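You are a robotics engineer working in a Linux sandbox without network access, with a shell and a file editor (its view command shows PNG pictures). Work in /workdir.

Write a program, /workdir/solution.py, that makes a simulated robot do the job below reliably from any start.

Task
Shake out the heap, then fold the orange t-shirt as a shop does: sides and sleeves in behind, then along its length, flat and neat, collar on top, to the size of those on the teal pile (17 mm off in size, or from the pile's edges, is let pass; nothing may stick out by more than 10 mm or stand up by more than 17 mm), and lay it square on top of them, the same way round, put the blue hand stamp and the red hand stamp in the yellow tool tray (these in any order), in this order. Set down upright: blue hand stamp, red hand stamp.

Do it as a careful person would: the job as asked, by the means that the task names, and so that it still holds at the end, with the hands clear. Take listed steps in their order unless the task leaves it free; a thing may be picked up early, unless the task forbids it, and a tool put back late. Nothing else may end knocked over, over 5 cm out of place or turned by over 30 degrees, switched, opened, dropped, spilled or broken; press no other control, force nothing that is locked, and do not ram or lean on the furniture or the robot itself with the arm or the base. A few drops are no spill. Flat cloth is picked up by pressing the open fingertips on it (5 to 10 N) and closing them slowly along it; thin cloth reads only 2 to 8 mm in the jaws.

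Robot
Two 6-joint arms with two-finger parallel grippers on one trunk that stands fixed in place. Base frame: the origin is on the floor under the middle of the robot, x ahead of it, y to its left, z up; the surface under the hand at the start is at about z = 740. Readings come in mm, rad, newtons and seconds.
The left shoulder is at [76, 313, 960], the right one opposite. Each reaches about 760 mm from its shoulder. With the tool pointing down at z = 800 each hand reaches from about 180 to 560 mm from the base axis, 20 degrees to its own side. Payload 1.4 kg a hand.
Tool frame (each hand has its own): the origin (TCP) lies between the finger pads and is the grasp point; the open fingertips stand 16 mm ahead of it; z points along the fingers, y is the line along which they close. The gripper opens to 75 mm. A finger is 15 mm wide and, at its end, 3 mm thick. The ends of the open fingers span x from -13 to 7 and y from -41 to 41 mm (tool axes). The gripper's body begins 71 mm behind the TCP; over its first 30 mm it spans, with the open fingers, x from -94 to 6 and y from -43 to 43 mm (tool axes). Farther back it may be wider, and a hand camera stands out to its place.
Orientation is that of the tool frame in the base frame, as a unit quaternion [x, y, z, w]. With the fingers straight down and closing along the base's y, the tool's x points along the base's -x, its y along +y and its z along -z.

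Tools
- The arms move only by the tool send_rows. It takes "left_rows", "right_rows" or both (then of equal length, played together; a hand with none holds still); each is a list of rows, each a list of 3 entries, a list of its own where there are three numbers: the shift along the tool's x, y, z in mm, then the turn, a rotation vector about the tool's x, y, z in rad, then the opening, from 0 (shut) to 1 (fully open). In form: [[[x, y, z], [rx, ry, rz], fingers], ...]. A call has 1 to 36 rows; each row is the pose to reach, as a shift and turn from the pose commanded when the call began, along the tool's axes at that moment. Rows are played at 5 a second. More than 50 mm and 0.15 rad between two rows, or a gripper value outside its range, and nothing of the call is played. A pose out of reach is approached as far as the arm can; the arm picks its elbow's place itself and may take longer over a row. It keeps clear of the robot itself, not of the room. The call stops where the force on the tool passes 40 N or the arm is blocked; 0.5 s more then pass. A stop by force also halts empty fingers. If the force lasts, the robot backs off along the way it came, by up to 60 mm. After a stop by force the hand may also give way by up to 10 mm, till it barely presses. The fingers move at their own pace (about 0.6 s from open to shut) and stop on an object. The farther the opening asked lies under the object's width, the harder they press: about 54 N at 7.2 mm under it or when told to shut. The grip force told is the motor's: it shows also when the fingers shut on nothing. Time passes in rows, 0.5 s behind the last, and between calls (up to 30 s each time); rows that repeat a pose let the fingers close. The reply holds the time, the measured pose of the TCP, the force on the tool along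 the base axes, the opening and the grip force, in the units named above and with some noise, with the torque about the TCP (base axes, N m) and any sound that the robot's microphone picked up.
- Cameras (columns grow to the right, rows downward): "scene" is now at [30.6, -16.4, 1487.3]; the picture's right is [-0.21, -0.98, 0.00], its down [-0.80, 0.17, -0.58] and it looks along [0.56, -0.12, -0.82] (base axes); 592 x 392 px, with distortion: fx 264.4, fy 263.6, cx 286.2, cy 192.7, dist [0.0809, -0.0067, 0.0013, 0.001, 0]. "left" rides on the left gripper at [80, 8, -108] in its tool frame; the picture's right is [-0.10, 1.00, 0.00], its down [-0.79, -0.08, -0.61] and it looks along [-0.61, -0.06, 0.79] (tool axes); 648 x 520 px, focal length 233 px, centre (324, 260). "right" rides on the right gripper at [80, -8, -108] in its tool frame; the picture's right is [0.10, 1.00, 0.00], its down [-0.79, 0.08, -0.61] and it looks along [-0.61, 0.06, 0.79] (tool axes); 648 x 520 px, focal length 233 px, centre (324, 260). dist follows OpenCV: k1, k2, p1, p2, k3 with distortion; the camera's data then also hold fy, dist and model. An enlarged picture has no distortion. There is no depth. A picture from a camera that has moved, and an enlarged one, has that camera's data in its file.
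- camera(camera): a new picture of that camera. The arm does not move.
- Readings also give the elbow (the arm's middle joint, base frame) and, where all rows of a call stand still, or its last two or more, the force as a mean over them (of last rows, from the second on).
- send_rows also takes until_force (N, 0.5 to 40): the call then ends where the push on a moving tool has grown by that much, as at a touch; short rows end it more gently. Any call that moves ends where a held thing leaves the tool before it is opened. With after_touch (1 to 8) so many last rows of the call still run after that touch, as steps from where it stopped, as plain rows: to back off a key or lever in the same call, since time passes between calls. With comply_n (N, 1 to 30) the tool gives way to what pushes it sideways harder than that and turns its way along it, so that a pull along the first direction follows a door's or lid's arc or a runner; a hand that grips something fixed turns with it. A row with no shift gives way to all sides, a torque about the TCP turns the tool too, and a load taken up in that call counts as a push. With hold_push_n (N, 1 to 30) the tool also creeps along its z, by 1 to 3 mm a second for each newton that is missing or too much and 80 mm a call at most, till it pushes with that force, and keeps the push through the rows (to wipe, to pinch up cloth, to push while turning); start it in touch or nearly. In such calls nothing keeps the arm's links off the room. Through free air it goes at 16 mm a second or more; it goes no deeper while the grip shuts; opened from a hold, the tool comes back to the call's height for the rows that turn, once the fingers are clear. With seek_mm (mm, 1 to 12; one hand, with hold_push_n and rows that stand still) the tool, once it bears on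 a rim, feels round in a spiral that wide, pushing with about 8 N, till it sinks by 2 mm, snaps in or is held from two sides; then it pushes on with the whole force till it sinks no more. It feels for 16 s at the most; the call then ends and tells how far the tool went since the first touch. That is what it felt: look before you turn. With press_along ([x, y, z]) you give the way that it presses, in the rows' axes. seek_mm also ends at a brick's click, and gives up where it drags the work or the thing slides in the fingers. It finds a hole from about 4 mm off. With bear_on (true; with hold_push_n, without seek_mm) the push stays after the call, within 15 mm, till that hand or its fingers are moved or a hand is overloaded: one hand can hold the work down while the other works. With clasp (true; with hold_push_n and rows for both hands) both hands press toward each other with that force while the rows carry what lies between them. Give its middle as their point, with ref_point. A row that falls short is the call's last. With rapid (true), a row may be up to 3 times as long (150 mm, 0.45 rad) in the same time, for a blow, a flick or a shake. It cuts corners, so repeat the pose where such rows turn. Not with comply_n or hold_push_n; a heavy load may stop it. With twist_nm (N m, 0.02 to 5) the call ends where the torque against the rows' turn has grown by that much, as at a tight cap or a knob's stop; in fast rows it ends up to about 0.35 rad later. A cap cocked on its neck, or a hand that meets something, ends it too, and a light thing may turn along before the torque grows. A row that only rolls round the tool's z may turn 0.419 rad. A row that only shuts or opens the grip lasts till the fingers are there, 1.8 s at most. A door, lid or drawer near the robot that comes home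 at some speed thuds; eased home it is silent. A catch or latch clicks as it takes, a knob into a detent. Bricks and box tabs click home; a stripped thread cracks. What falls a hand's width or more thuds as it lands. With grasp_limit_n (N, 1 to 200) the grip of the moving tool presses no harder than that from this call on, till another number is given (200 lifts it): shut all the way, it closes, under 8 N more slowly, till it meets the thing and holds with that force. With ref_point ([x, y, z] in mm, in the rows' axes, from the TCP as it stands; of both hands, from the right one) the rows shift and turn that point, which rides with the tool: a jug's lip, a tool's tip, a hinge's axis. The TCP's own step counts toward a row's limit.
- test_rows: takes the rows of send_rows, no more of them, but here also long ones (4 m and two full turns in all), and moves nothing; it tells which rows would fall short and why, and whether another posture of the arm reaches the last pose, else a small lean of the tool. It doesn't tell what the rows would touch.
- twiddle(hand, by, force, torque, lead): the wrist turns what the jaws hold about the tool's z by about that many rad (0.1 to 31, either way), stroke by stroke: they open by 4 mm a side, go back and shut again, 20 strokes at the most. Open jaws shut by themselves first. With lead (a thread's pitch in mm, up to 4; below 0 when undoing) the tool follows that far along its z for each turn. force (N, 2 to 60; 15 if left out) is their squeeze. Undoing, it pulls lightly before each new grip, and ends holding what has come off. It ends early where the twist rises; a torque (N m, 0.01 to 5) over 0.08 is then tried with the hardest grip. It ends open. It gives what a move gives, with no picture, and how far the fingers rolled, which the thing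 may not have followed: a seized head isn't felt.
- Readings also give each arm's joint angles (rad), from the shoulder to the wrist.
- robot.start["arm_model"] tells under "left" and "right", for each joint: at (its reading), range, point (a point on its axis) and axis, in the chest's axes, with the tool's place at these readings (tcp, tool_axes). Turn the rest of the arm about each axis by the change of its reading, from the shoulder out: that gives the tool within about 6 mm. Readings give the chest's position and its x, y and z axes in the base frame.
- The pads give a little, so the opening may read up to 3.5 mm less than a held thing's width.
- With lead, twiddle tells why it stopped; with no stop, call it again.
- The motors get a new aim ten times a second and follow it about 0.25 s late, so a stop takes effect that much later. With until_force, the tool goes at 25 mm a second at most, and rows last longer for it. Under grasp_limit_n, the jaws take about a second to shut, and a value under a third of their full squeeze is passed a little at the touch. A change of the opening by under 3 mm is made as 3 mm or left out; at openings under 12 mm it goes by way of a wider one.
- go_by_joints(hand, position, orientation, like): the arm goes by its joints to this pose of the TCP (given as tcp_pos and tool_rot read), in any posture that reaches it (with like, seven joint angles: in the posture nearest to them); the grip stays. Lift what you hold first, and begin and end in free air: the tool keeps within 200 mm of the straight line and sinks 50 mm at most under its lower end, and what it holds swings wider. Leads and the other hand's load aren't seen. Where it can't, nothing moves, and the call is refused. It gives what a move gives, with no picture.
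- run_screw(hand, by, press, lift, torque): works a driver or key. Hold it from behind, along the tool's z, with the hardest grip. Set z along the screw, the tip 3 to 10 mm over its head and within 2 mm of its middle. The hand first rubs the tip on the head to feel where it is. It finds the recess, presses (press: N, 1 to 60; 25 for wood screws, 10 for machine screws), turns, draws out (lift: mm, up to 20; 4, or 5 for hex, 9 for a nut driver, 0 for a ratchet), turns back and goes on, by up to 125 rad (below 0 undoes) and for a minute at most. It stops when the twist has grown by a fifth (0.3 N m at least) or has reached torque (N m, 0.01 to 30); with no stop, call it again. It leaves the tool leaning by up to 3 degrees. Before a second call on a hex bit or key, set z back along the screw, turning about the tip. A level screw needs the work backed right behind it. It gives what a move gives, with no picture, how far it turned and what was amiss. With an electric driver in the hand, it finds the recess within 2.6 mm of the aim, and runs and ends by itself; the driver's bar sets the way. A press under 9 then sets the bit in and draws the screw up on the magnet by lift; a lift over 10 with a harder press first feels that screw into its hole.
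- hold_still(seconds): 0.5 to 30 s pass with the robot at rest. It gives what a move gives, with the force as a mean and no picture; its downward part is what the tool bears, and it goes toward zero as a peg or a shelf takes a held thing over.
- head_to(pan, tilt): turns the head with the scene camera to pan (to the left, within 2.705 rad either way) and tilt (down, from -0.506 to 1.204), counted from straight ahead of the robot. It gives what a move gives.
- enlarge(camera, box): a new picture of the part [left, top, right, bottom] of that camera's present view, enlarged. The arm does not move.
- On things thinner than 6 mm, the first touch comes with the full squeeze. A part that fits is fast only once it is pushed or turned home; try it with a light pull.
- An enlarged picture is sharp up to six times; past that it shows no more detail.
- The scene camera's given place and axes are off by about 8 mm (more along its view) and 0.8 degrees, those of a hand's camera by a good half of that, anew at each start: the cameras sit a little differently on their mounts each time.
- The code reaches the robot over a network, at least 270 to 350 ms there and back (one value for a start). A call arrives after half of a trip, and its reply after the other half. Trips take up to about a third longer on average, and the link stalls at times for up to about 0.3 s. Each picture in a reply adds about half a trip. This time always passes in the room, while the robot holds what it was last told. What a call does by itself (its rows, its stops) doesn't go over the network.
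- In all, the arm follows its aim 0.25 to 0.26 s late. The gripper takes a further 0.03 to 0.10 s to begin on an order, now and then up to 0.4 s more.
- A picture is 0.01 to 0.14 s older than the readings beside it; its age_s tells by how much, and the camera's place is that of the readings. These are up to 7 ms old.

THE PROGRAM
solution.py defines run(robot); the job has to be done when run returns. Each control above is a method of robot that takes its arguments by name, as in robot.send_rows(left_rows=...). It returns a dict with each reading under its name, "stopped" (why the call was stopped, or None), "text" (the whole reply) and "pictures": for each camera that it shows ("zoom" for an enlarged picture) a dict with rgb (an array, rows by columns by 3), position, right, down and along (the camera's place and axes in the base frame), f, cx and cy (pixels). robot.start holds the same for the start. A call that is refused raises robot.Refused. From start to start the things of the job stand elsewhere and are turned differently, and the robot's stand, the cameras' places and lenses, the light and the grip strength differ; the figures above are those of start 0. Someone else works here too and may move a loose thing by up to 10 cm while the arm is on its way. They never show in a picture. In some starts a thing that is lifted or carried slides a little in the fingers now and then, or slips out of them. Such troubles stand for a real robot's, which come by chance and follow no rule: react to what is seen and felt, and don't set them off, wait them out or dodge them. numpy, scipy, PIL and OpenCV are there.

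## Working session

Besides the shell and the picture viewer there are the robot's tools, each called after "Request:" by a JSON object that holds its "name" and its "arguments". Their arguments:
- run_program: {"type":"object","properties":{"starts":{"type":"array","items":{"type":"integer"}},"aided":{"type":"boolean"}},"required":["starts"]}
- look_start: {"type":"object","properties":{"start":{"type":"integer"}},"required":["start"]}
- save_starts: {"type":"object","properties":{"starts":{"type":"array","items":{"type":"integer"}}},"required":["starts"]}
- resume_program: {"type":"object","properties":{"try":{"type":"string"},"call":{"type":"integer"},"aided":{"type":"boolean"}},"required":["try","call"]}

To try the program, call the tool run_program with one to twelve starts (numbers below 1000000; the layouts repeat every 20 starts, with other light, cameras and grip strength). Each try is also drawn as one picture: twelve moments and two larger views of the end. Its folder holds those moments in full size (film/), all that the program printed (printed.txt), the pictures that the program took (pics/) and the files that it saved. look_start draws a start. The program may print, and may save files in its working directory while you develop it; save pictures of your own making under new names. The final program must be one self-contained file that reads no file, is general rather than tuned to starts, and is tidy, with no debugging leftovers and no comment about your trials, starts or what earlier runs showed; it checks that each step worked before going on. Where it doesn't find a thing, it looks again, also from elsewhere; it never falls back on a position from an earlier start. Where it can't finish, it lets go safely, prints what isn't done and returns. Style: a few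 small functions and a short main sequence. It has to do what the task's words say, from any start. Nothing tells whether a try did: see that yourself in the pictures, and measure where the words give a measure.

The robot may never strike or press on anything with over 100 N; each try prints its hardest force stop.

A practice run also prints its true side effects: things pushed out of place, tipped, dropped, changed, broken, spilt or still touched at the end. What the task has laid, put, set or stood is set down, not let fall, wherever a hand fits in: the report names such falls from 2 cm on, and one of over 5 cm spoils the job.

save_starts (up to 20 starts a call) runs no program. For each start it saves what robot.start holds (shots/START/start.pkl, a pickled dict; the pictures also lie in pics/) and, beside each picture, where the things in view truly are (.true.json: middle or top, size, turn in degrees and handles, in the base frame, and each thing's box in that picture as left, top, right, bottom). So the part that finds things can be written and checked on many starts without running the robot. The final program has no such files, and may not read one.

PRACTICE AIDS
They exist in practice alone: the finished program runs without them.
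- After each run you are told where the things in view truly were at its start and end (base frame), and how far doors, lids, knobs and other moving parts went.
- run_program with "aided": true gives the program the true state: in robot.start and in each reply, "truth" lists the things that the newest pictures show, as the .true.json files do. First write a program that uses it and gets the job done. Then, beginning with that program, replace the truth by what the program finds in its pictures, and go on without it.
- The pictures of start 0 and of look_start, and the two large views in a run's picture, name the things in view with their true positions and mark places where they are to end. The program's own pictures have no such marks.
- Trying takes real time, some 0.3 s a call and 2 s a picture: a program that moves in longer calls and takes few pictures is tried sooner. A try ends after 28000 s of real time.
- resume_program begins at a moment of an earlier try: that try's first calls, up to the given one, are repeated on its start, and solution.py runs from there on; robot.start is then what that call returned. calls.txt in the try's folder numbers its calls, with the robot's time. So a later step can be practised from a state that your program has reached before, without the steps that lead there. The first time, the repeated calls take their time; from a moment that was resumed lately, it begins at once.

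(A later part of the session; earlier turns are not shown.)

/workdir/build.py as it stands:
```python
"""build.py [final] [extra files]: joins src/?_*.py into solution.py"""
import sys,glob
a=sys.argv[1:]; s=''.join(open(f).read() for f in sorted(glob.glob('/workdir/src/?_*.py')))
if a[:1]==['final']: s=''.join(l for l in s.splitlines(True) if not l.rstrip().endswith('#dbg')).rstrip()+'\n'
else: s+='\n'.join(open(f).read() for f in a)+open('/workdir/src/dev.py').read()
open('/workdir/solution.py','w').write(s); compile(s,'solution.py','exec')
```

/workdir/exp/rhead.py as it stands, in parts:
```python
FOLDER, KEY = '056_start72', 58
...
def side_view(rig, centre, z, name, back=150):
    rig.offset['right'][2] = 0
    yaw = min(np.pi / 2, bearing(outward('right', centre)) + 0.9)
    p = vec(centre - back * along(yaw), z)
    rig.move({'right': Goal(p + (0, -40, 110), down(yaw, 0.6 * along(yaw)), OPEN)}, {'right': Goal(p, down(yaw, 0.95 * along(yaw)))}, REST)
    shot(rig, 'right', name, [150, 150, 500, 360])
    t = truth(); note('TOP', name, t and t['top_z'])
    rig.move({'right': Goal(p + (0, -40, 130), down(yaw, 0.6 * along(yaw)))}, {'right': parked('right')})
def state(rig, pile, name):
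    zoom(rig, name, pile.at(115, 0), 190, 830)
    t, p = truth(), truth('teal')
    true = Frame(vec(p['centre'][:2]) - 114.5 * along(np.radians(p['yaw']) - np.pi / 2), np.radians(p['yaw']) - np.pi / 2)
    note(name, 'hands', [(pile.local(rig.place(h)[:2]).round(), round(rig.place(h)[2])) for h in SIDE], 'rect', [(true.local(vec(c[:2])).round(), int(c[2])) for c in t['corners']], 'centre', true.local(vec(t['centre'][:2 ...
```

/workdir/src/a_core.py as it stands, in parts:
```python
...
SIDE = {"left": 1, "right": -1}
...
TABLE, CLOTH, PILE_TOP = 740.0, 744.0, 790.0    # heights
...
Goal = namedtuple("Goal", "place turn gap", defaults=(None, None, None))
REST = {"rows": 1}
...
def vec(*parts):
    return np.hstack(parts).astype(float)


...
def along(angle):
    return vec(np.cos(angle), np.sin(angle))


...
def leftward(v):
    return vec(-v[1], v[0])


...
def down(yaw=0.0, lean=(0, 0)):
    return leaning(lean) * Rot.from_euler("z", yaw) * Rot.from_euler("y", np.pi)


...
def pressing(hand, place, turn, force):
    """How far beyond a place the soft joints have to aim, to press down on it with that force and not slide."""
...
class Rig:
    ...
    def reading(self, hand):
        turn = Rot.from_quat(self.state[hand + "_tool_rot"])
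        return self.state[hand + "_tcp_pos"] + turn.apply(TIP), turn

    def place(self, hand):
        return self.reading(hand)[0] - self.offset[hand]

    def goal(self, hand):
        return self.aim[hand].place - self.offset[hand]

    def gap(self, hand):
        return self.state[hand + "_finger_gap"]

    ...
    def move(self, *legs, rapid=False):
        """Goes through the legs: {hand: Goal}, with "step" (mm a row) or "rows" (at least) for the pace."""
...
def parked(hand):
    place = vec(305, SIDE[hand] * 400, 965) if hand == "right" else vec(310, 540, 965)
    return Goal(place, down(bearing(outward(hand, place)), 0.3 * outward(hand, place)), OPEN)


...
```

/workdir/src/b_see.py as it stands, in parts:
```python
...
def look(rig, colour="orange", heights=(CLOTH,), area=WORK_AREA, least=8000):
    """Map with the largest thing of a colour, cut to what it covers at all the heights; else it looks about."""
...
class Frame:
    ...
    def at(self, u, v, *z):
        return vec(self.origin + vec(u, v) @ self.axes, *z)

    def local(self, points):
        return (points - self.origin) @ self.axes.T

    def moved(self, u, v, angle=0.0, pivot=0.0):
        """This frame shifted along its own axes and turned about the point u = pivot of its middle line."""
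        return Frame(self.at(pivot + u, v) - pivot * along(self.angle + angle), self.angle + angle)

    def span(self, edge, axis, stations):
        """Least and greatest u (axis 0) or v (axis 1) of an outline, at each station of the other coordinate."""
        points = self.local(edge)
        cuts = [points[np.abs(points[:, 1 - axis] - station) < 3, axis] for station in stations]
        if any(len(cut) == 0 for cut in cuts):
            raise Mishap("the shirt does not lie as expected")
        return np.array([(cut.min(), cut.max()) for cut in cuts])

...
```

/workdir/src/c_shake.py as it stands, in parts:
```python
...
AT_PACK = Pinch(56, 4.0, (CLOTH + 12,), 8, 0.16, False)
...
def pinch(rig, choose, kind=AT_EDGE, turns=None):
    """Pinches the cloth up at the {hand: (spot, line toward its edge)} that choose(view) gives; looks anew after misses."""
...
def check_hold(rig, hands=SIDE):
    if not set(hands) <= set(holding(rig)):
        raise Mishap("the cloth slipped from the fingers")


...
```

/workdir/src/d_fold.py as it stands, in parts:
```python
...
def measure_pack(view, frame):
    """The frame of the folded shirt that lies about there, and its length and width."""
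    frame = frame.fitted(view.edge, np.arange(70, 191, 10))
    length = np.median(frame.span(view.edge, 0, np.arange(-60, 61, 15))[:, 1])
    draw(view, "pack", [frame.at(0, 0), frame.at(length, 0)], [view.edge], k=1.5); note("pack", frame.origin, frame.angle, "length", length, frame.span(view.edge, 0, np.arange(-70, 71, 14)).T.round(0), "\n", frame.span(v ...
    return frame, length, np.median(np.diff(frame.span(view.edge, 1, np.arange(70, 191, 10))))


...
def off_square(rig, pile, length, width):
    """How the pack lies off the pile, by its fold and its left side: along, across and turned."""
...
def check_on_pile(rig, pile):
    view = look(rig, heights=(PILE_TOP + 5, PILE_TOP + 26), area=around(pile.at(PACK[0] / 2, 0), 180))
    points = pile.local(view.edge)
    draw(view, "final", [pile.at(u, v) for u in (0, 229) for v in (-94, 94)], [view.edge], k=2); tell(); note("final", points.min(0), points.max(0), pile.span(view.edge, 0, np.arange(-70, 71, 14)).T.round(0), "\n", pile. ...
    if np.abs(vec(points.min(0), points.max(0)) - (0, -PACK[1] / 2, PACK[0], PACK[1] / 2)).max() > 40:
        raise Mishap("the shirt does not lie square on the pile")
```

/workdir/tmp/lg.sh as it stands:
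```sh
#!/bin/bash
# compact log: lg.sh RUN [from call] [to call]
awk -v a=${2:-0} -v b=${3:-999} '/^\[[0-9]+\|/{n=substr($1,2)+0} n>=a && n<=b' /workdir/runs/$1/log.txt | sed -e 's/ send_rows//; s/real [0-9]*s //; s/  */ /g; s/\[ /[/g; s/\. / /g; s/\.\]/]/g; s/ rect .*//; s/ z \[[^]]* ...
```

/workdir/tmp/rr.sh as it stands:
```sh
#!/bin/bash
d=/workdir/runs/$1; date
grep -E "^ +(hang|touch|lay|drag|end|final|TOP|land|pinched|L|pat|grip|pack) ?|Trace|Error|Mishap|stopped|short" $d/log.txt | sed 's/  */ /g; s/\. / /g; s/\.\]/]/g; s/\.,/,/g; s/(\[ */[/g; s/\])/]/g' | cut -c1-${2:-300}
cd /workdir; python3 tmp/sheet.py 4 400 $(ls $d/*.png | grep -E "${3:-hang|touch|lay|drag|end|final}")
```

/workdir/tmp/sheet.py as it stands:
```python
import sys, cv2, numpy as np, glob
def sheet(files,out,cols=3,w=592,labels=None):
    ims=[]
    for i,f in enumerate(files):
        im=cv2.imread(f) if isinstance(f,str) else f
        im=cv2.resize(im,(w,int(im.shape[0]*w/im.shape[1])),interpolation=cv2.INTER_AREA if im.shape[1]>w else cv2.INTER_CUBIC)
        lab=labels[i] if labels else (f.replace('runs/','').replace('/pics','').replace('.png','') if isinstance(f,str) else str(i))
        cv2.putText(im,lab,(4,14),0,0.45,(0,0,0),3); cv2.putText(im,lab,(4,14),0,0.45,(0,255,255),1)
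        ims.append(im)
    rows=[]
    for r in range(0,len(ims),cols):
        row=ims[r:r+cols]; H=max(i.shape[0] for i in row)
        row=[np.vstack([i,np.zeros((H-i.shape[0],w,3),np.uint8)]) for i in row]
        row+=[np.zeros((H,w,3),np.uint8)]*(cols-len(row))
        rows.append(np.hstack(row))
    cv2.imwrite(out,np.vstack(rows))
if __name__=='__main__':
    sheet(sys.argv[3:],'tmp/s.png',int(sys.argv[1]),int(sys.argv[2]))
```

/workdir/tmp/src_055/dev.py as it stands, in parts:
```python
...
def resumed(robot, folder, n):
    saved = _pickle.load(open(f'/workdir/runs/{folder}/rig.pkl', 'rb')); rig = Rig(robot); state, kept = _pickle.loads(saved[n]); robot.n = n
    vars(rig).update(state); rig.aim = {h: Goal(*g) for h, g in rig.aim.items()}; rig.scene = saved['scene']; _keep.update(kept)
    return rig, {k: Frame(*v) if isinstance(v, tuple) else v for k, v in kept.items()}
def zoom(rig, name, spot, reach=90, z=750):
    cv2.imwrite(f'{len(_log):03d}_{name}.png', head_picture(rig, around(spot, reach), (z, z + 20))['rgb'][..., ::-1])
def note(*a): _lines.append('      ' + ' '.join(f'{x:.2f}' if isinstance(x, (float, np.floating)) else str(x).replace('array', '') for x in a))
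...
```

View /workdir/tmp/s.png

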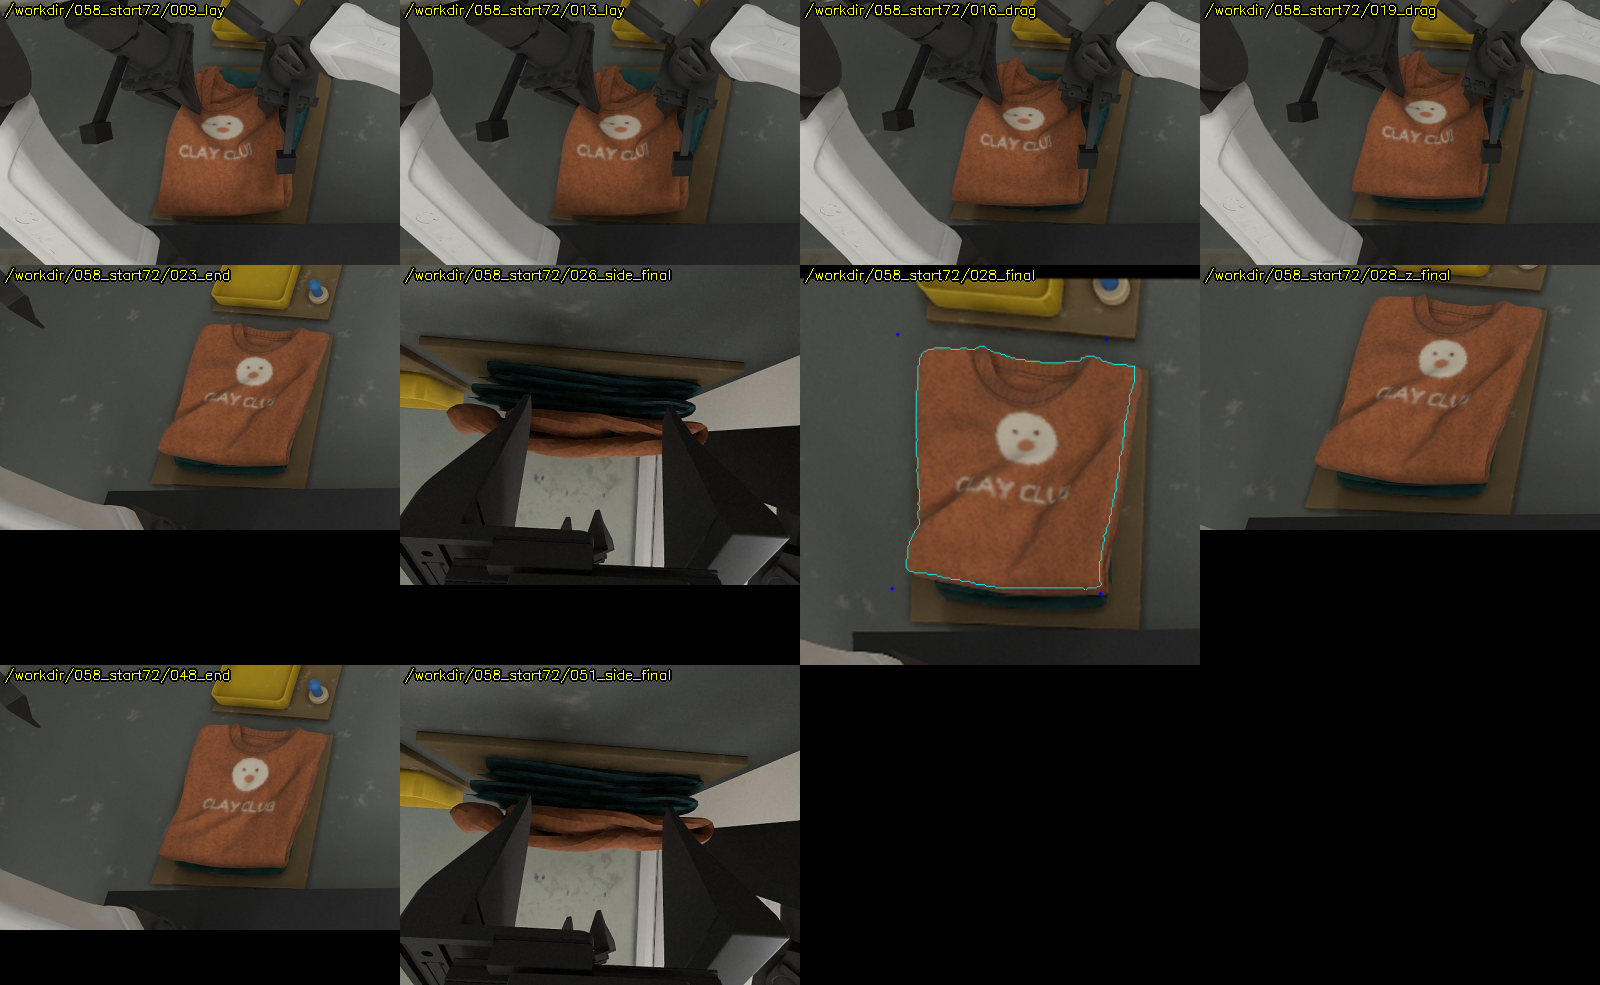

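```bash
cd /workdir; cp exp/rhead.py exp/r3.py; cat >> exp/r3.py <<'E'
def holding_pack(frame, u, z, roll=0.75, v=68, **pace):
    angle = frame.angle - np.pi
    return {**{hand: Goal(frame.at(u, -side * v, z), down(angle, -roll * side * leftward(along(angle)))) for hand, side in SIDE.items()}, **pace}
def lift_pack(rig, frame, hem):
    length = width = grip = None
    def sides(view):
        nonlocal frame, length, width, grip
        frame, length, width = measure_pack(view, frame)
        grip = np.clip(frame.local(hem)[0] + 22, 55, 105)
        left, right = np.median(frame.span(view.edge, 1, grip + vec(-10, 0, 10)), 0)
        return {"left": (frame.at(grip, left + 21), -frame.axes[1]), "right": (frame.at(grip, right - 21), frame.axes[1])}
    pinch(rig, sides, AT_PACK)
    zoom(rig, 'hang0', frame.at(100, 0), 130, 760)
    rig.move(*[holding_pack(frame, u, z, roll) for u, z, roll in ((grip + 4, 790, 0.3), (grip + 30, 850, 0.4), (150, 915, 0.5), (150, 1030, 0.5))])
    check_hold(rig)
    return length, width, grip
def experiment(robot):
    rig, k = resumed(robot, FOLDER, KEY)
    pile = frame = k['pile']
    length, width, grip = lift_pack(rig, k['frame'], k['hem'])
    rig.move(holding_pack(frame, 140, 1030, step=35), holding_pack(frame, 225, 1000, step=35), REST); state(rig, pile, 'hang')
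    rig.move(*[holding_pack(frame, grip + u, z, step=25) for u, z in ((115, 915), (75, 872), (45, 842), (18, 812))], REST)
    state(rig, pile, 'lay')
    u, v, turned = off_square(rig, pile, length, width)
    frame = frame.moved(-max(u, 0), -v)
    rig.move(holding_pack(frame, grip + 18, 808, rows=3), REST); state(rig, pile, 'drag')
    off_square(rig, pile, length, width)
    back = {hand: rig.aim[hand].turn.apply([0, 0, -1]) for hand in SIDE}
    rig.move({hand: Goal(rig.goal(hand) + (0, 0, 6), gap=36) for hand in SIDE}, REST); state(rig, pile, 'drag')
    rig.move({**{hand: Goal(rig.goal(hand) + 55 * back[hand] * (1, 1, 0.3)) for hand in SIDE}, 'rows': 5},
             {hand: Goal(rig.goal(hand) + 90 * back[hand] + (0, 0, 60)) for hand in SIDE}, {hand: parked(hand) for hand in SIDE})
    state(rig, pile, 'end')
    side_view(rig, pile.at(115, 0), 815, 'side_final')
    check_on_pile(rig, pile)
E
python3 build.py exp/r3.py
```

```text
(no output)
```

Request:
{"name": "resume_program", "arguments": {"try": "056_start72", "call": 102, "aided": true}}

```text
start 72: the program ran to its end; ended at 288 s after 25 calls; force stops 0; side effects: none; picture: runs/059_start72/film.png
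truly, at the start (base frame, mm): orange t-shirt middle [334.0, -258.0, 772.0], its own corners (two of the hem, then the upper outer ends) [[330.0, -179.0, 741.0], [338.0, -251.0, 741.0], [236.0, -307.0, 741.0], [411.0, -203.0, 741.0]], the middle of its top edge [312.0, -342.0, 745.0], 21% lying open; blue hand stamp middle [522.0, 243.0, 771.0], turned -96.0 degrees; tray top [583.0, 351.0, 753.0], turned -96.0 degrees; red hand stamp middle [611.0, 234.0, 771.0], turned -96.0 degrees; folded teal t-shirt middle [324.0, 328.0, 780.0], turned -92.0 degrees; folded teal t-shirt middle [318.0, 334.0, 759.0], turned -94.0 degrees; shirt pile ware board middle [321.0, 331.0, 744.0], turned -93.0 degrees
truly, at the end (base frame, mm): orange t-shirt middle [310.0, 320.0, 805.0], its own corners (two of the hem, then the upper outer ends) [[370.0, 334.0, 801.0], [363.0, 259.0, 796.0], [357.0, 301.0, 800.0], [348.0, 308.0, 809.0]], the middle of its top edge [417.0, 335.0, 792.0], 27% lying open; blue hand stamp middle [522.0, 243.0, 771.0], turned -96.0 degrees; tray top [583.0, 351.0, 753.0], turned -96.0 degrees; red hand stamp middle [611.0, 234.0, 771.0], turned -96.0 degrees; folded teal t-shirt middle [324.0, 327.0, 780.0], turned -92.0 degrees; folded teal t-shirt middle [318.0, 333.0, 759.0], turned -95.0 degrees; shirt pile ware board middle [321.0, 331.0, 744.0], turned -93.0 degrees; yellow tool tray middle [583.0, 351.0, 764.0], turned -96.0 degrees; class ware board middle [580.0, 318.0, 744.0], turned -96.0 degrees
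```

```bash
cd /workdir; bash tmp/rr.sh 059_start72
```

```text
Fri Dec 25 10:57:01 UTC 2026
 pack [554.4 -46.3] 3.21 length 229.08 [[ 6 -8 21 12 20 20 17 8 21 39 21]
 pinched left miss [ 6.7 -3.9] z 751.56 gap 6.80 offset [ 3 -4.5 -0.6] view 0.80 knack 0
 pinched right miss [-0.9 -1.8] z 756.16 gap 9.50 offset [-13.5 9.6 1.9] view 0.66 knack 0
 hang hands [([226, -55], 1002), ([225, 61], 998)] rect [([317, 106], 923), ([164, 60], 994), ([200, -74], 1028), ([317, -69], 890)] centre [263 10] 968.00 neck [180 -14] 1004.00 top 1057.00
 lay hands [([93, -61], 817), ([88, 56], 824)] rect [([233, 98], 811), ([28, 55], 822), ([49, -83], 824), ([246, -80], 805)] centre [142 4] 811.00 neck [ 44 -22] 792.00 top 844.00
 land: 13.03 -0.16 turned 0.10 side [-96 -94 -94 -92 -92 -91 -90 -89 -87 -87 -85] fold [243 243 243 243 242 242 242 240 238 238 235] [([92.8, -61.3], 817), ([88.2, 56.3], 824)]
 drag hands [([77, -62], 812), ([76, 57], 823)] rect [([221, 94], 811), ([15, 57], 821), ([33, -83], 820), ([230, -84], 812)] centre [128 3] 810.00 neck [ 28 -19] 792.00 top 843.00
 land: -2.37 1.37 turned 0.05 side [-93 -91 -91 -91 -89 -89 -89 -87 -87 -87 -87] fold [227 226 228 228 227 227 227 227 225 223 221] [([76.8, -61.7], 812), ([76.2, 57 ], 823)]
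 drag hands [([72, -64], 813), ([75, 66], 819)] rect [([224, 95], 806), ([16, 66], 802), ([29, -90], 808), ([231, -83], 812)] centre [128 4] 807.00 neck [ 27 -19] 792.00 top 834.00
 end hands [([129, -211], 962), ([117, 724], 963)] rect [([228, 95], 800), ([16, 83], 798), ([26, -92], 801), ([229, -83], 814)] centre [128 7] 805.00 neck [ 22 -11] 792.00 top 830.00
 TOP side_final 830.00
 final [ 9 -86.6] [229.9 98.1] [[ 15 12 9 21 25 31 33 31 22 22 21]
```

View /workdir/tmp/s.png

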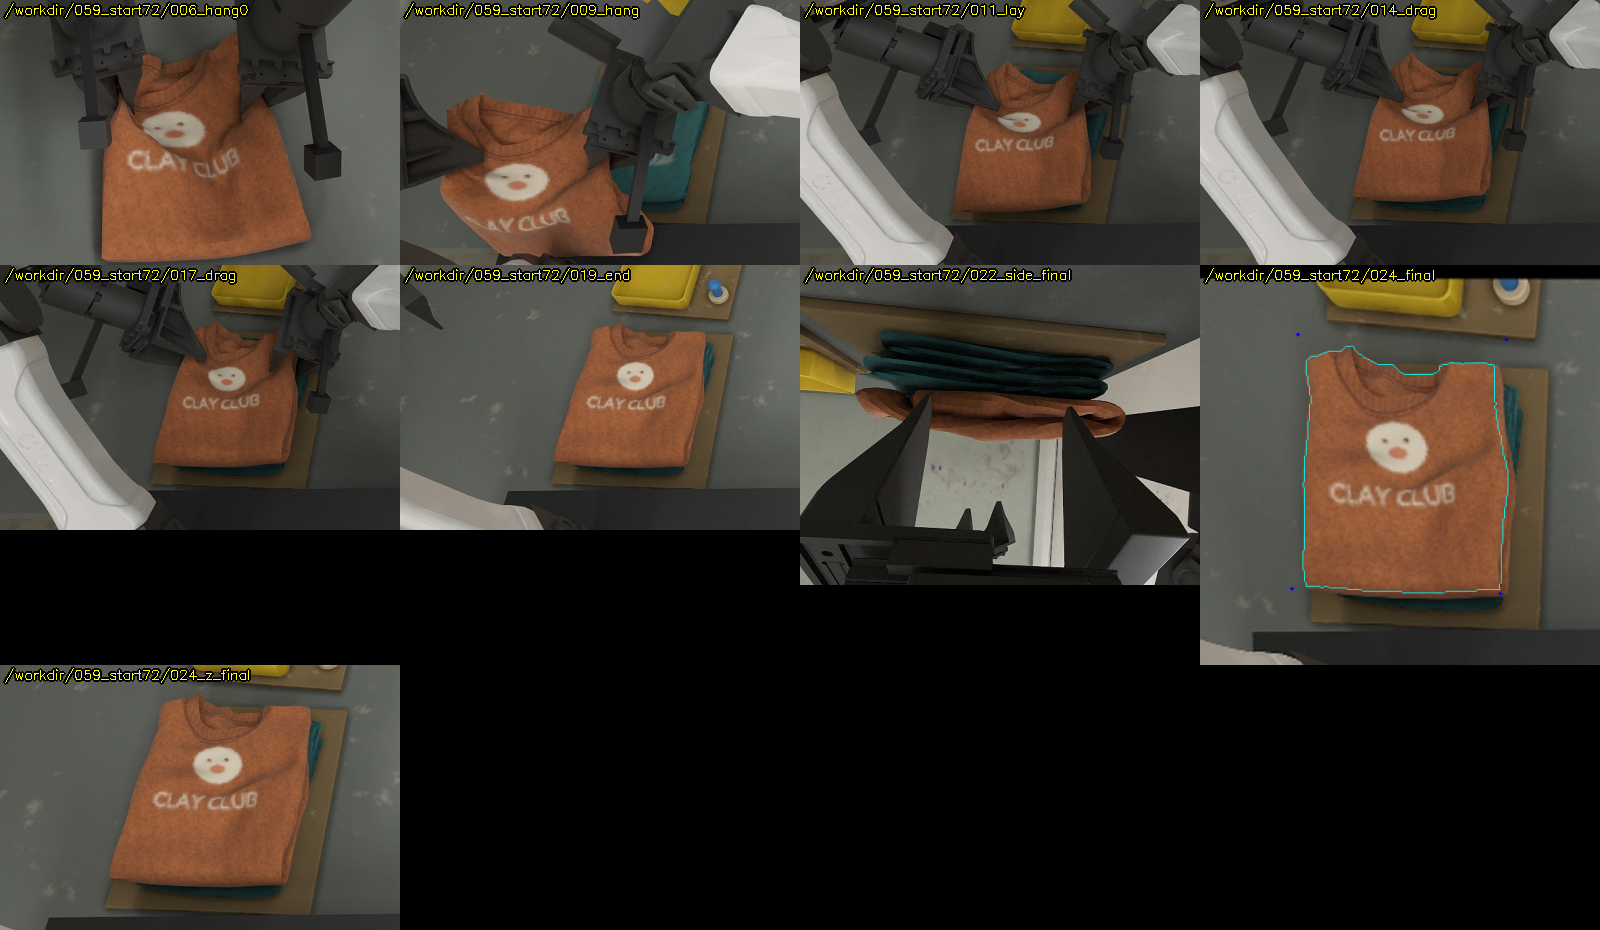

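```bash
cd /workdir; cp exp/rhead.py exp/r4.py; cat >> exp/r4.py <<'E'
HALF = [60]
def holding_pack(frame, u, z, roll=0.85, **pace):
    angle = frame.angle - np.pi
    return {**{hand: Goal(frame.at(u, -side * HALF[0], z), down(angle, -roll * side * leftward(along(angle)))) for hand, side in SIDE.items()}, **pace}
def lift_pack(rig, frame, hem):
    rig.move({h: parked(h) for h in SIDE})
    view = look(rig, heights=AT_PACK.heights)
    frame, length, width = measure_pack(view, frame)
    grip = np.clip(frame.local(hem)[0] + 22, 55, 105)
    left, right = np.median(frame.span(view.edge, 1, grip + vec(-10, 0, 10)), 0)
    frame = frame.moved(0, (left + right) / 2); half = (right - left) / 2 - 34
    def jaws(gap, roll, above=0.0, press=0, **pace):
        HALF[0] = half + gap / 2 * np.cos(roll)
        leg = holding_pack(frame, grip, TABLE + 2 + gap / 2 * np.sin(roll) + above, roll)
        return {**{h: Goal(g.place + (press and pressing(h, g.place, g.turn, press)), g.turn, gap) for h, g in leg.items()}, **pace}
    for h in SIDE: rig.offset[h][2] = 0
    rig.move(jaws(48, 0.4, 120), jaws(48, 0.4, 45), jaws(48, 0.4, 12, step=20), jaws(48, 0.4, 0, 5, step=5), REST)
    for h in SIDE: rig.offset[h][2] = np.clip(rig.reading(h)[0][2] - jaws(48, 0.4)[h].place[2], -14, 14)
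    zoom(rig, 'hang0', frame.at(100, 0), 130, 760); note('pinched', [frame.local(rig.place(h)[:2]) for h in SIDE], half, rig.offset)
    rig.move(*[jaws(48 - 40 * s, 0.4 + 0.45 * s, 0, 4) for s in np.arange(1, 7) / 6], {h: Goal(gap=0) for h in SIDE}, REST)
    note('pinched', [(frame.local(rig.place(h)[:2]), rig.gap(h), rig.place(h)[2]) for h in SIDE])
    zoom(rig, 'hang0', frame.at(100, 0), 130, 760)
    HALF[0] = half + 6
    rig.move(*[holding_pack(frame, u, z) for u, z in ((grip + 4, 790), (grip + 30, 850), (150, 915), (150, 1030))])
    check_hold(rig)
    return length, width, grip
def experiment(robot):
    rig, k = resumed(robot, FOLDER, KEY)
    pile = frame = k['pile']
    length, width, grip = lift_pack(rig, k['frame'], k['hem'])
    rig.move(holding_pack(frame, 140, 1030, step=35), holding_pack(frame, 225, 1000, step=35), REST); state(rig, pile, 'hang')
    rig.move(*[holding_pack(frame, grip + u, z, step=25) for u, z in ((115, 915), (75, 872), (45, 842), (18, 808))], REST)
    state(rig, pile, 'lay')
    u, v, turned = off_square(rig, pile, length, width)
    frame = frame.moved(-max(u, 0), -v)
    rig.move(holding_pack(frame, grip + 18, 803, rows=3), REST); state(rig, pile, 'drag')
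    off_square(rig, pile, length, width)
    back = {hand: rig.aim[hand].turn.apply([0, 0, -1]) for hand in SIDE}
    rig.move({hand: Goal(rig.goal(hand) + (0, 0, 6), gap=32) for hand in SIDE}, REST)
    rig.move({**{hand: Goal(rig.goal(hand) + 55 * back[hand] * (1, 1, 0.3)) for hand in SIDE}, 'rows': 5},
             {hand: Goal(rig.goal(hand) + 90 * back[hand] + (0, 0, 60)) for hand in SIDE}, {hand: parked(hand) for hand in SIDE})
    state(rig, pile, 'end')
    side_view(rig, pile.at(115, 0), 815, 'side_final')
    check_on_pile(rig, pile)
E
python3 build.py exp/r4.py
```

```text
(no output)
```

Request:
{"name": "resume_program", "arguments": {"try": "056_start72", "call": 102, "aided": true}}

```text
start 72: the program ran to its end; ended at 289 s after 23 calls; force stops 0; side effects: none; picture: runs/060_start72/film.png
truly, at the start (base frame, mm): orange t-shirt middle [334.0, -258.0, 772.0], its own corners (two of the hem, then the upper outer ends) [[330.0, -179.0, 741.0], [338.0, -251.0, 741.0], [236.0, -307.0, 741.0], [411.0, -203.0, 741.0]], the middle of its top edge [312.0, -342.0, 745.0], 21% lying open; blue hand stamp middle [522.0, 243.0, 771.0], turned -96.0 degrees; tray top [583.0, 351.0, 753.0], turned -96.0 degrees; red hand stamp middle [611.0, 234.0, 771.0], turned -96.0 degrees; folded teal t-shirt middle [324.0, 328.0, 780.0], turned -92.0 degrees; folded teal t-shirt middle [318.0, 334.0, 759.0], turned -94.0 degrees; shirt pile ware board middle [321.0, 331.0, 744.0], turned -93.0 degrees
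truly, at the end (base frame, mm): orange t-shirt middle [301.0, 315.0, 809.0], its own corners (two of the hem, then the upper outer ends) [[337.0, 305.0, 792.0], [374.0, 267.0, 797.0], [357.0, 311.0, 800.0], [276.0, 376.0, 799.0]], the middle of its top edge [423.0, 335.0, 792.0], 27% lying open; blue hand stamp middle [522.0, 243.0, 771.0], turned -96.0 degrees; tray top [583.0, 351.0, 753.0], turned -96.0 degrees; red hand stamp middle [611.0, 234.0, 771.0], turned -96.0 degrees; folded teal t-shirt middle [326.0, 325.0, 780.0], turned -93.0 degrees; folded teal t-shirt middle [319.0, 330.0, 759.0], turned -95.0 degrees; shirt pile ware board middle [321.0, 331.0, 744.0], turned -93.0 degrees; yellow tool tray middle [583.0, 351.0, 764.0], turned -96.0 degrees; class ware board middle [580.0, 318.0, 744.0], turned -96.0 degrees
```

```bash
cd /workdir; bash tmp/rr.sh 060_start72
```

```text
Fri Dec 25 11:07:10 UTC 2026
 pack [554.4 -45.2] 3.22 length 228.98 [[ 7 -9 3 12 20 20 17 9 10 14 12]
 pinched [[69.1, -86.4], [67.3, 83.6]] 60.50 {'left': [3 , -4.5, -2.4], 'right': [-13.5, 9.6, -1.1]}
 pinched [([69.2, -61.8], 4.1, np.float64(745.3327991788607)), ([68.8, 61.2], 7.7, np.float64(748.9035728147126))]
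 hang hands [([223, -70], 1001), ([224, 68], 990)] rect [([313, 114], 885), ([117, 37], 799), ([183, -86], 922), ([269, -74], 966)] centre [243 17] 917.00 neck [175 -9] 980.00 top 1030.00
 lay hands [([93, -67], 813), ([94, 65], 818)] rect [([219, 118], 819), ([52, 89], 805), ([62, -80], 803), ([244, -55], 785)] centre [165 17] 808.00 neck [47 -6] 792.00 top 855.00
 land: 25.94 10.66 turned 0.04 side [-81 -81 -82 -82 -82 -82 -80 -80 -80 -78 -76] fold [242 250 255 259 260 260 258 258 255 250 245] [([92.8, -66.8], 813), ([94.3, 65.1], 818)]
 drag hands [([64, -78], 806), ([66, 53], 815)] rect [([187, 106], 825), ([25, 76], 801), ([34, -89], 796), ([241, -36], 800)] centre [138 7] 809.00 neck [ 21 -19] 794.00 top 860.00
 land: 3.38 9.70 turned 0.27 side [-88 -87 -86 -85 -83 -82 -80 -78 -75 -74 -70] fold [224 232 243 246 245 244 239 231 220 213 208] [([64.2, -78.2], 806), ([66.1, 52.5], 815)]
 end hands [([130, -213], 962), ([115, 722], 966)] rect [([200, 109], 834), ([20, 79], 805), ([36, -91], 799), ([243, -32], 798)] centre [139 11] 809.00 neck [ 18 -15] 792.00 top 853.00
 TOP side_final 853.00
 final [ 11.5 -87.7] [245.4 105 ] [[ 29 26 18 22 23 24 24 19 11 14 18]
```

View /workdir/tmp/s.png

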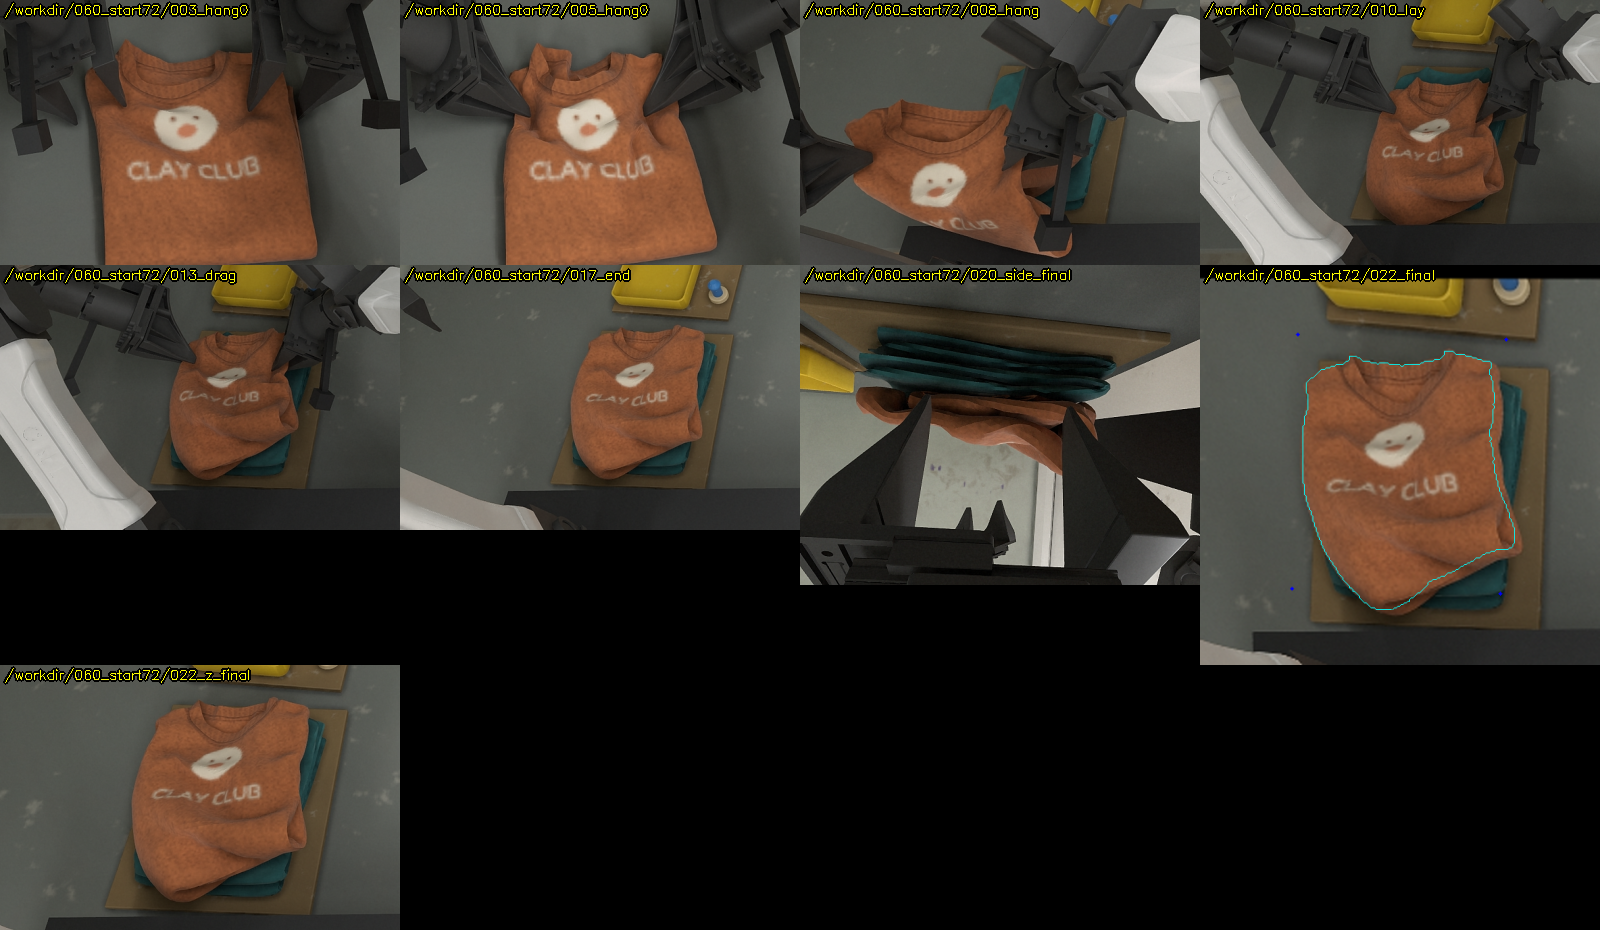

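```bash
cd /workdir; bash tmp/lg.sh 056_start61 30 66 430; ls runs/056_start61 | head -40 | tr '\n' ' '; d=runs/056_start61; python3 tmp/sheet.py 5 320 $(ls $d/0[3-7]*.png | head -20)
```

```text
[30|17] t=66.4  | l goal [295 0 760] err [0.9 -1.3 0.9] F [0.4 -0.4 1.2] gap 2.0 | r goal [585 -0 760] err [0.4 -3.4 8 ] F [-5.4 -3 0.9] gap 2.0
[31|18] t=71.9  | l goal [310 540 965] err [-0.3 -2.5 0.4] F [-1.4 -1.3 -1.3] gap 75.1 | r goal [305 -400 965] err [1.1 -1.1 -0.7] F [1.8 -1.5 1.6] gap 75.1 | truth [[555,-165,742],[279,-61,741],[252,-18,742],[572,-23,747]] neck [408.0,-152.0,754.0] open 0.34 top 806.00
[33|19] t=79.0  | l goal [584 -4 772] err [1.7 -0.8 11.1] F [-1.3 0.1 0.6] gap 38.1 | r goal [270 -8 773] err [5.2 0 4.5] F [-0.8 0 0.7] gap 38.1
[34|20] t=82.5  | l goal [568 4 710] err [9.5 -5.1 34.3] F [-1.9 3 11.6] gap 37.7 | register left [6 15] differ 0.078 offset [-12 -13.1 -1.5] hand off spot [-12.2 -12.1]
[36|21] t=87.0  | l goal [572 -2 710] err [8.7 -7.6 35.9] F [-3.2 2.3 11 ] gap 37.7 | register left [-9 -6] differ 0.119 offset [-6 1.9 -1.3] hand off spot [5.7 1 ]
[38|22] t=90.7  | l goal [592 -5 746] err [-2.3 -1 1.7] F [-5.3 2.6 0.3] gap 2.4 | pinched left miss [-3 0.8] z 747.24 gap 2.40 offset [-12.3 -2.2 -1.3] view 0.38 knack 0
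[39|23] t=93.1  | r goal [260 -11 734] err [7.6 9 14.9] F [-0.5 -1.9 7.8] gap 37.7 | register right [-3 -34.5] differ 0.117 offset [-24 -12 2.2] hand off spot [1 39.6]
[41|24] t=96.4  | r goal [262 -9 734] err [2.5 7.8 12.2] F [-0.4 -1.3 8.7] gap 37.7 | register right [-19.5 28.5] differ 0.313 offset [-27 -46.5 1.6] hand off spot [14.5 -21.8] |PRINT Mishap in pinch: the cloth is not where it was seen
[43|25] t=103.6  | l goal [310 540 965] err [0.4 -1.6 0.5] F [-1.2 -1.7 -1.4] gap 74.5 | r goal [305 -400 965] err [-2 3.9 -2.5] F [-1.4 1.5 -2.5] gap 75.1 | truth [[556,-164,741],[278,-62,741],[230,-34,741],[581,-22,746]] neck [408.0,-151.0,755.0] open 0.35 top 799.00
[45|26] t=109.4  | l goal [594 -11 771] err [2.8 0.1 12.3] F [0.2 1.7 0.5] gap 38.4 | r goal [245 -19 772] err [3.5 -0.8 3.5] F [-0.4 -0.2 0.2] gap 38.1
[46|27] t=112.9  | l goal [576 -3 708] err [11.9 -4.6 35.6] F [-1.3 0.9 10.7] gap 38.4 | register left [9 0] differ 0.151 offset [-12.3 -2.2 -1.6] hand off spot [-14.3 2.7]
[48|28] t=117.4  | l goal [579 -6 708] err [10 -6.6 37.3] F [-1.1 2 11.1] gap 38.4 | register left [-6 -4.5] differ 0.111 offset [-3.3 -2.2 -1.3] hand off spot [1.2 3 ]
[50|29] t=126.0  | l goal [597 -10 745] err [-1.1 -2.3 5.5] F [-3.3 1.7 0.7] gap 3.7 | pinched left miss [0.6 -1.6] z 750.91 gap 3.70 offset [-7.5 -5.4 -1.3] view 0.37 knack 0 | register right [-4.5 -33 ] differ 0.094 offset [-27 -46.5 0 ] hand off spot [7.5 32 ]
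[52|30] t=129.0  | r goal [242 -18 732] err [-1.8 1.2 16.1] F [-1 -2.2 8.4] gap 37.7 | register right [-7.5 -25.5] differ 0.042 offset [-31.5 -79.5 1.9] hand off spot [2.4 28.1]
[54|31] t=132.3  | r goal [247 -15 732] err [-0.2 3.7 12.7] F [-0.6 -1.5 8.3] gap 37.7 | register right [1.5 -22.5] differ 0.030 offset [-39 -105 0.4] hand off spot [0.6 30.6]
[56|32] t=135.7  | r goal [245 -18 732] err [-2.7 2.5 12 ] F [-0.2 -1 7.6] gap 37.7 | register right [-1.5 -28.5] differ 0.007 offset [-38 -120.8 -1.7] hand off spot [-0.8 32 ]
[58|33] t=138.9  | r goal [246 -2 746] err [-0.9 4.6 -0.5] F [1.2 1.2 -1.3] gap 0.0 | pinched right miss [1.4 -20.6] z 745.43 gap 0.00 offset [-38.9 -137.8 -1.7] view 0.99 knack 0
[59|34] t=141.0  | r goal [250 -23 770] err [-1.3 -0.5 -1 ] F [1.2 1.4 0.5] gap 38.1 | register right [1.5 -36 ] differ 0.008 offset [-38.9 -137.8 -1.7] hand off spot [-2.8 35.5]
[61|35] t=144.1  | r goal [250 -22 731] err [0.1 2.9 11.4] F [-1 -0.3 7 ] gap 37.7 | register right [6 -31.5] differ 0.004 offset [-37.4 -173.8 -3.7] hand off spot [-5.3 34.9]
[63|36] t=147.4  | r goal [249 -19 731] err [-0.5 2.6 13.5] F [1.5 -1.6 9.5] gap 37.7 | register right [4.5 -28.5] differ 0.004 offset [-31.4 -205.3 -3.5] hand off spot [-6.1 35.2]
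[65|37] t=150.7  | r goal [249 -20 731] err [-2.2 2.2 13.4] F [0.6 -0.7 8.9] gap 37.7 | register right [3 -30] differ 0.004 offset [-28.2 -225.3 -3.5] hand off spot [-5.6 34.9]
009_pile.png 011_pinch.png 014_regl.png 016_regl.png 018_regr.png 020_regr.png 029_laid.png 032_pinch.png 035_regl.png 037_regl.png 040_regr.png 042_regr.png 044_pinch.png 047_regl.png 049_regl.png 051_regr.png 053_regr.png 055_regr.png 057_regr.png 060_regr.png 062_regr.png 064_regr.png 066_regr.png 069_pinch.png 072_regl.png 074_regl.png 076_regr.png 080_pinch.png 082_regl.png 084_regl.png 086_regr.png 088_pinch.png 090_regl.png 092_regl.png 094_regr.png 096_pinch.png 098_regl.png 100_regl.png 102_regr.png 105_pinch.png 
```

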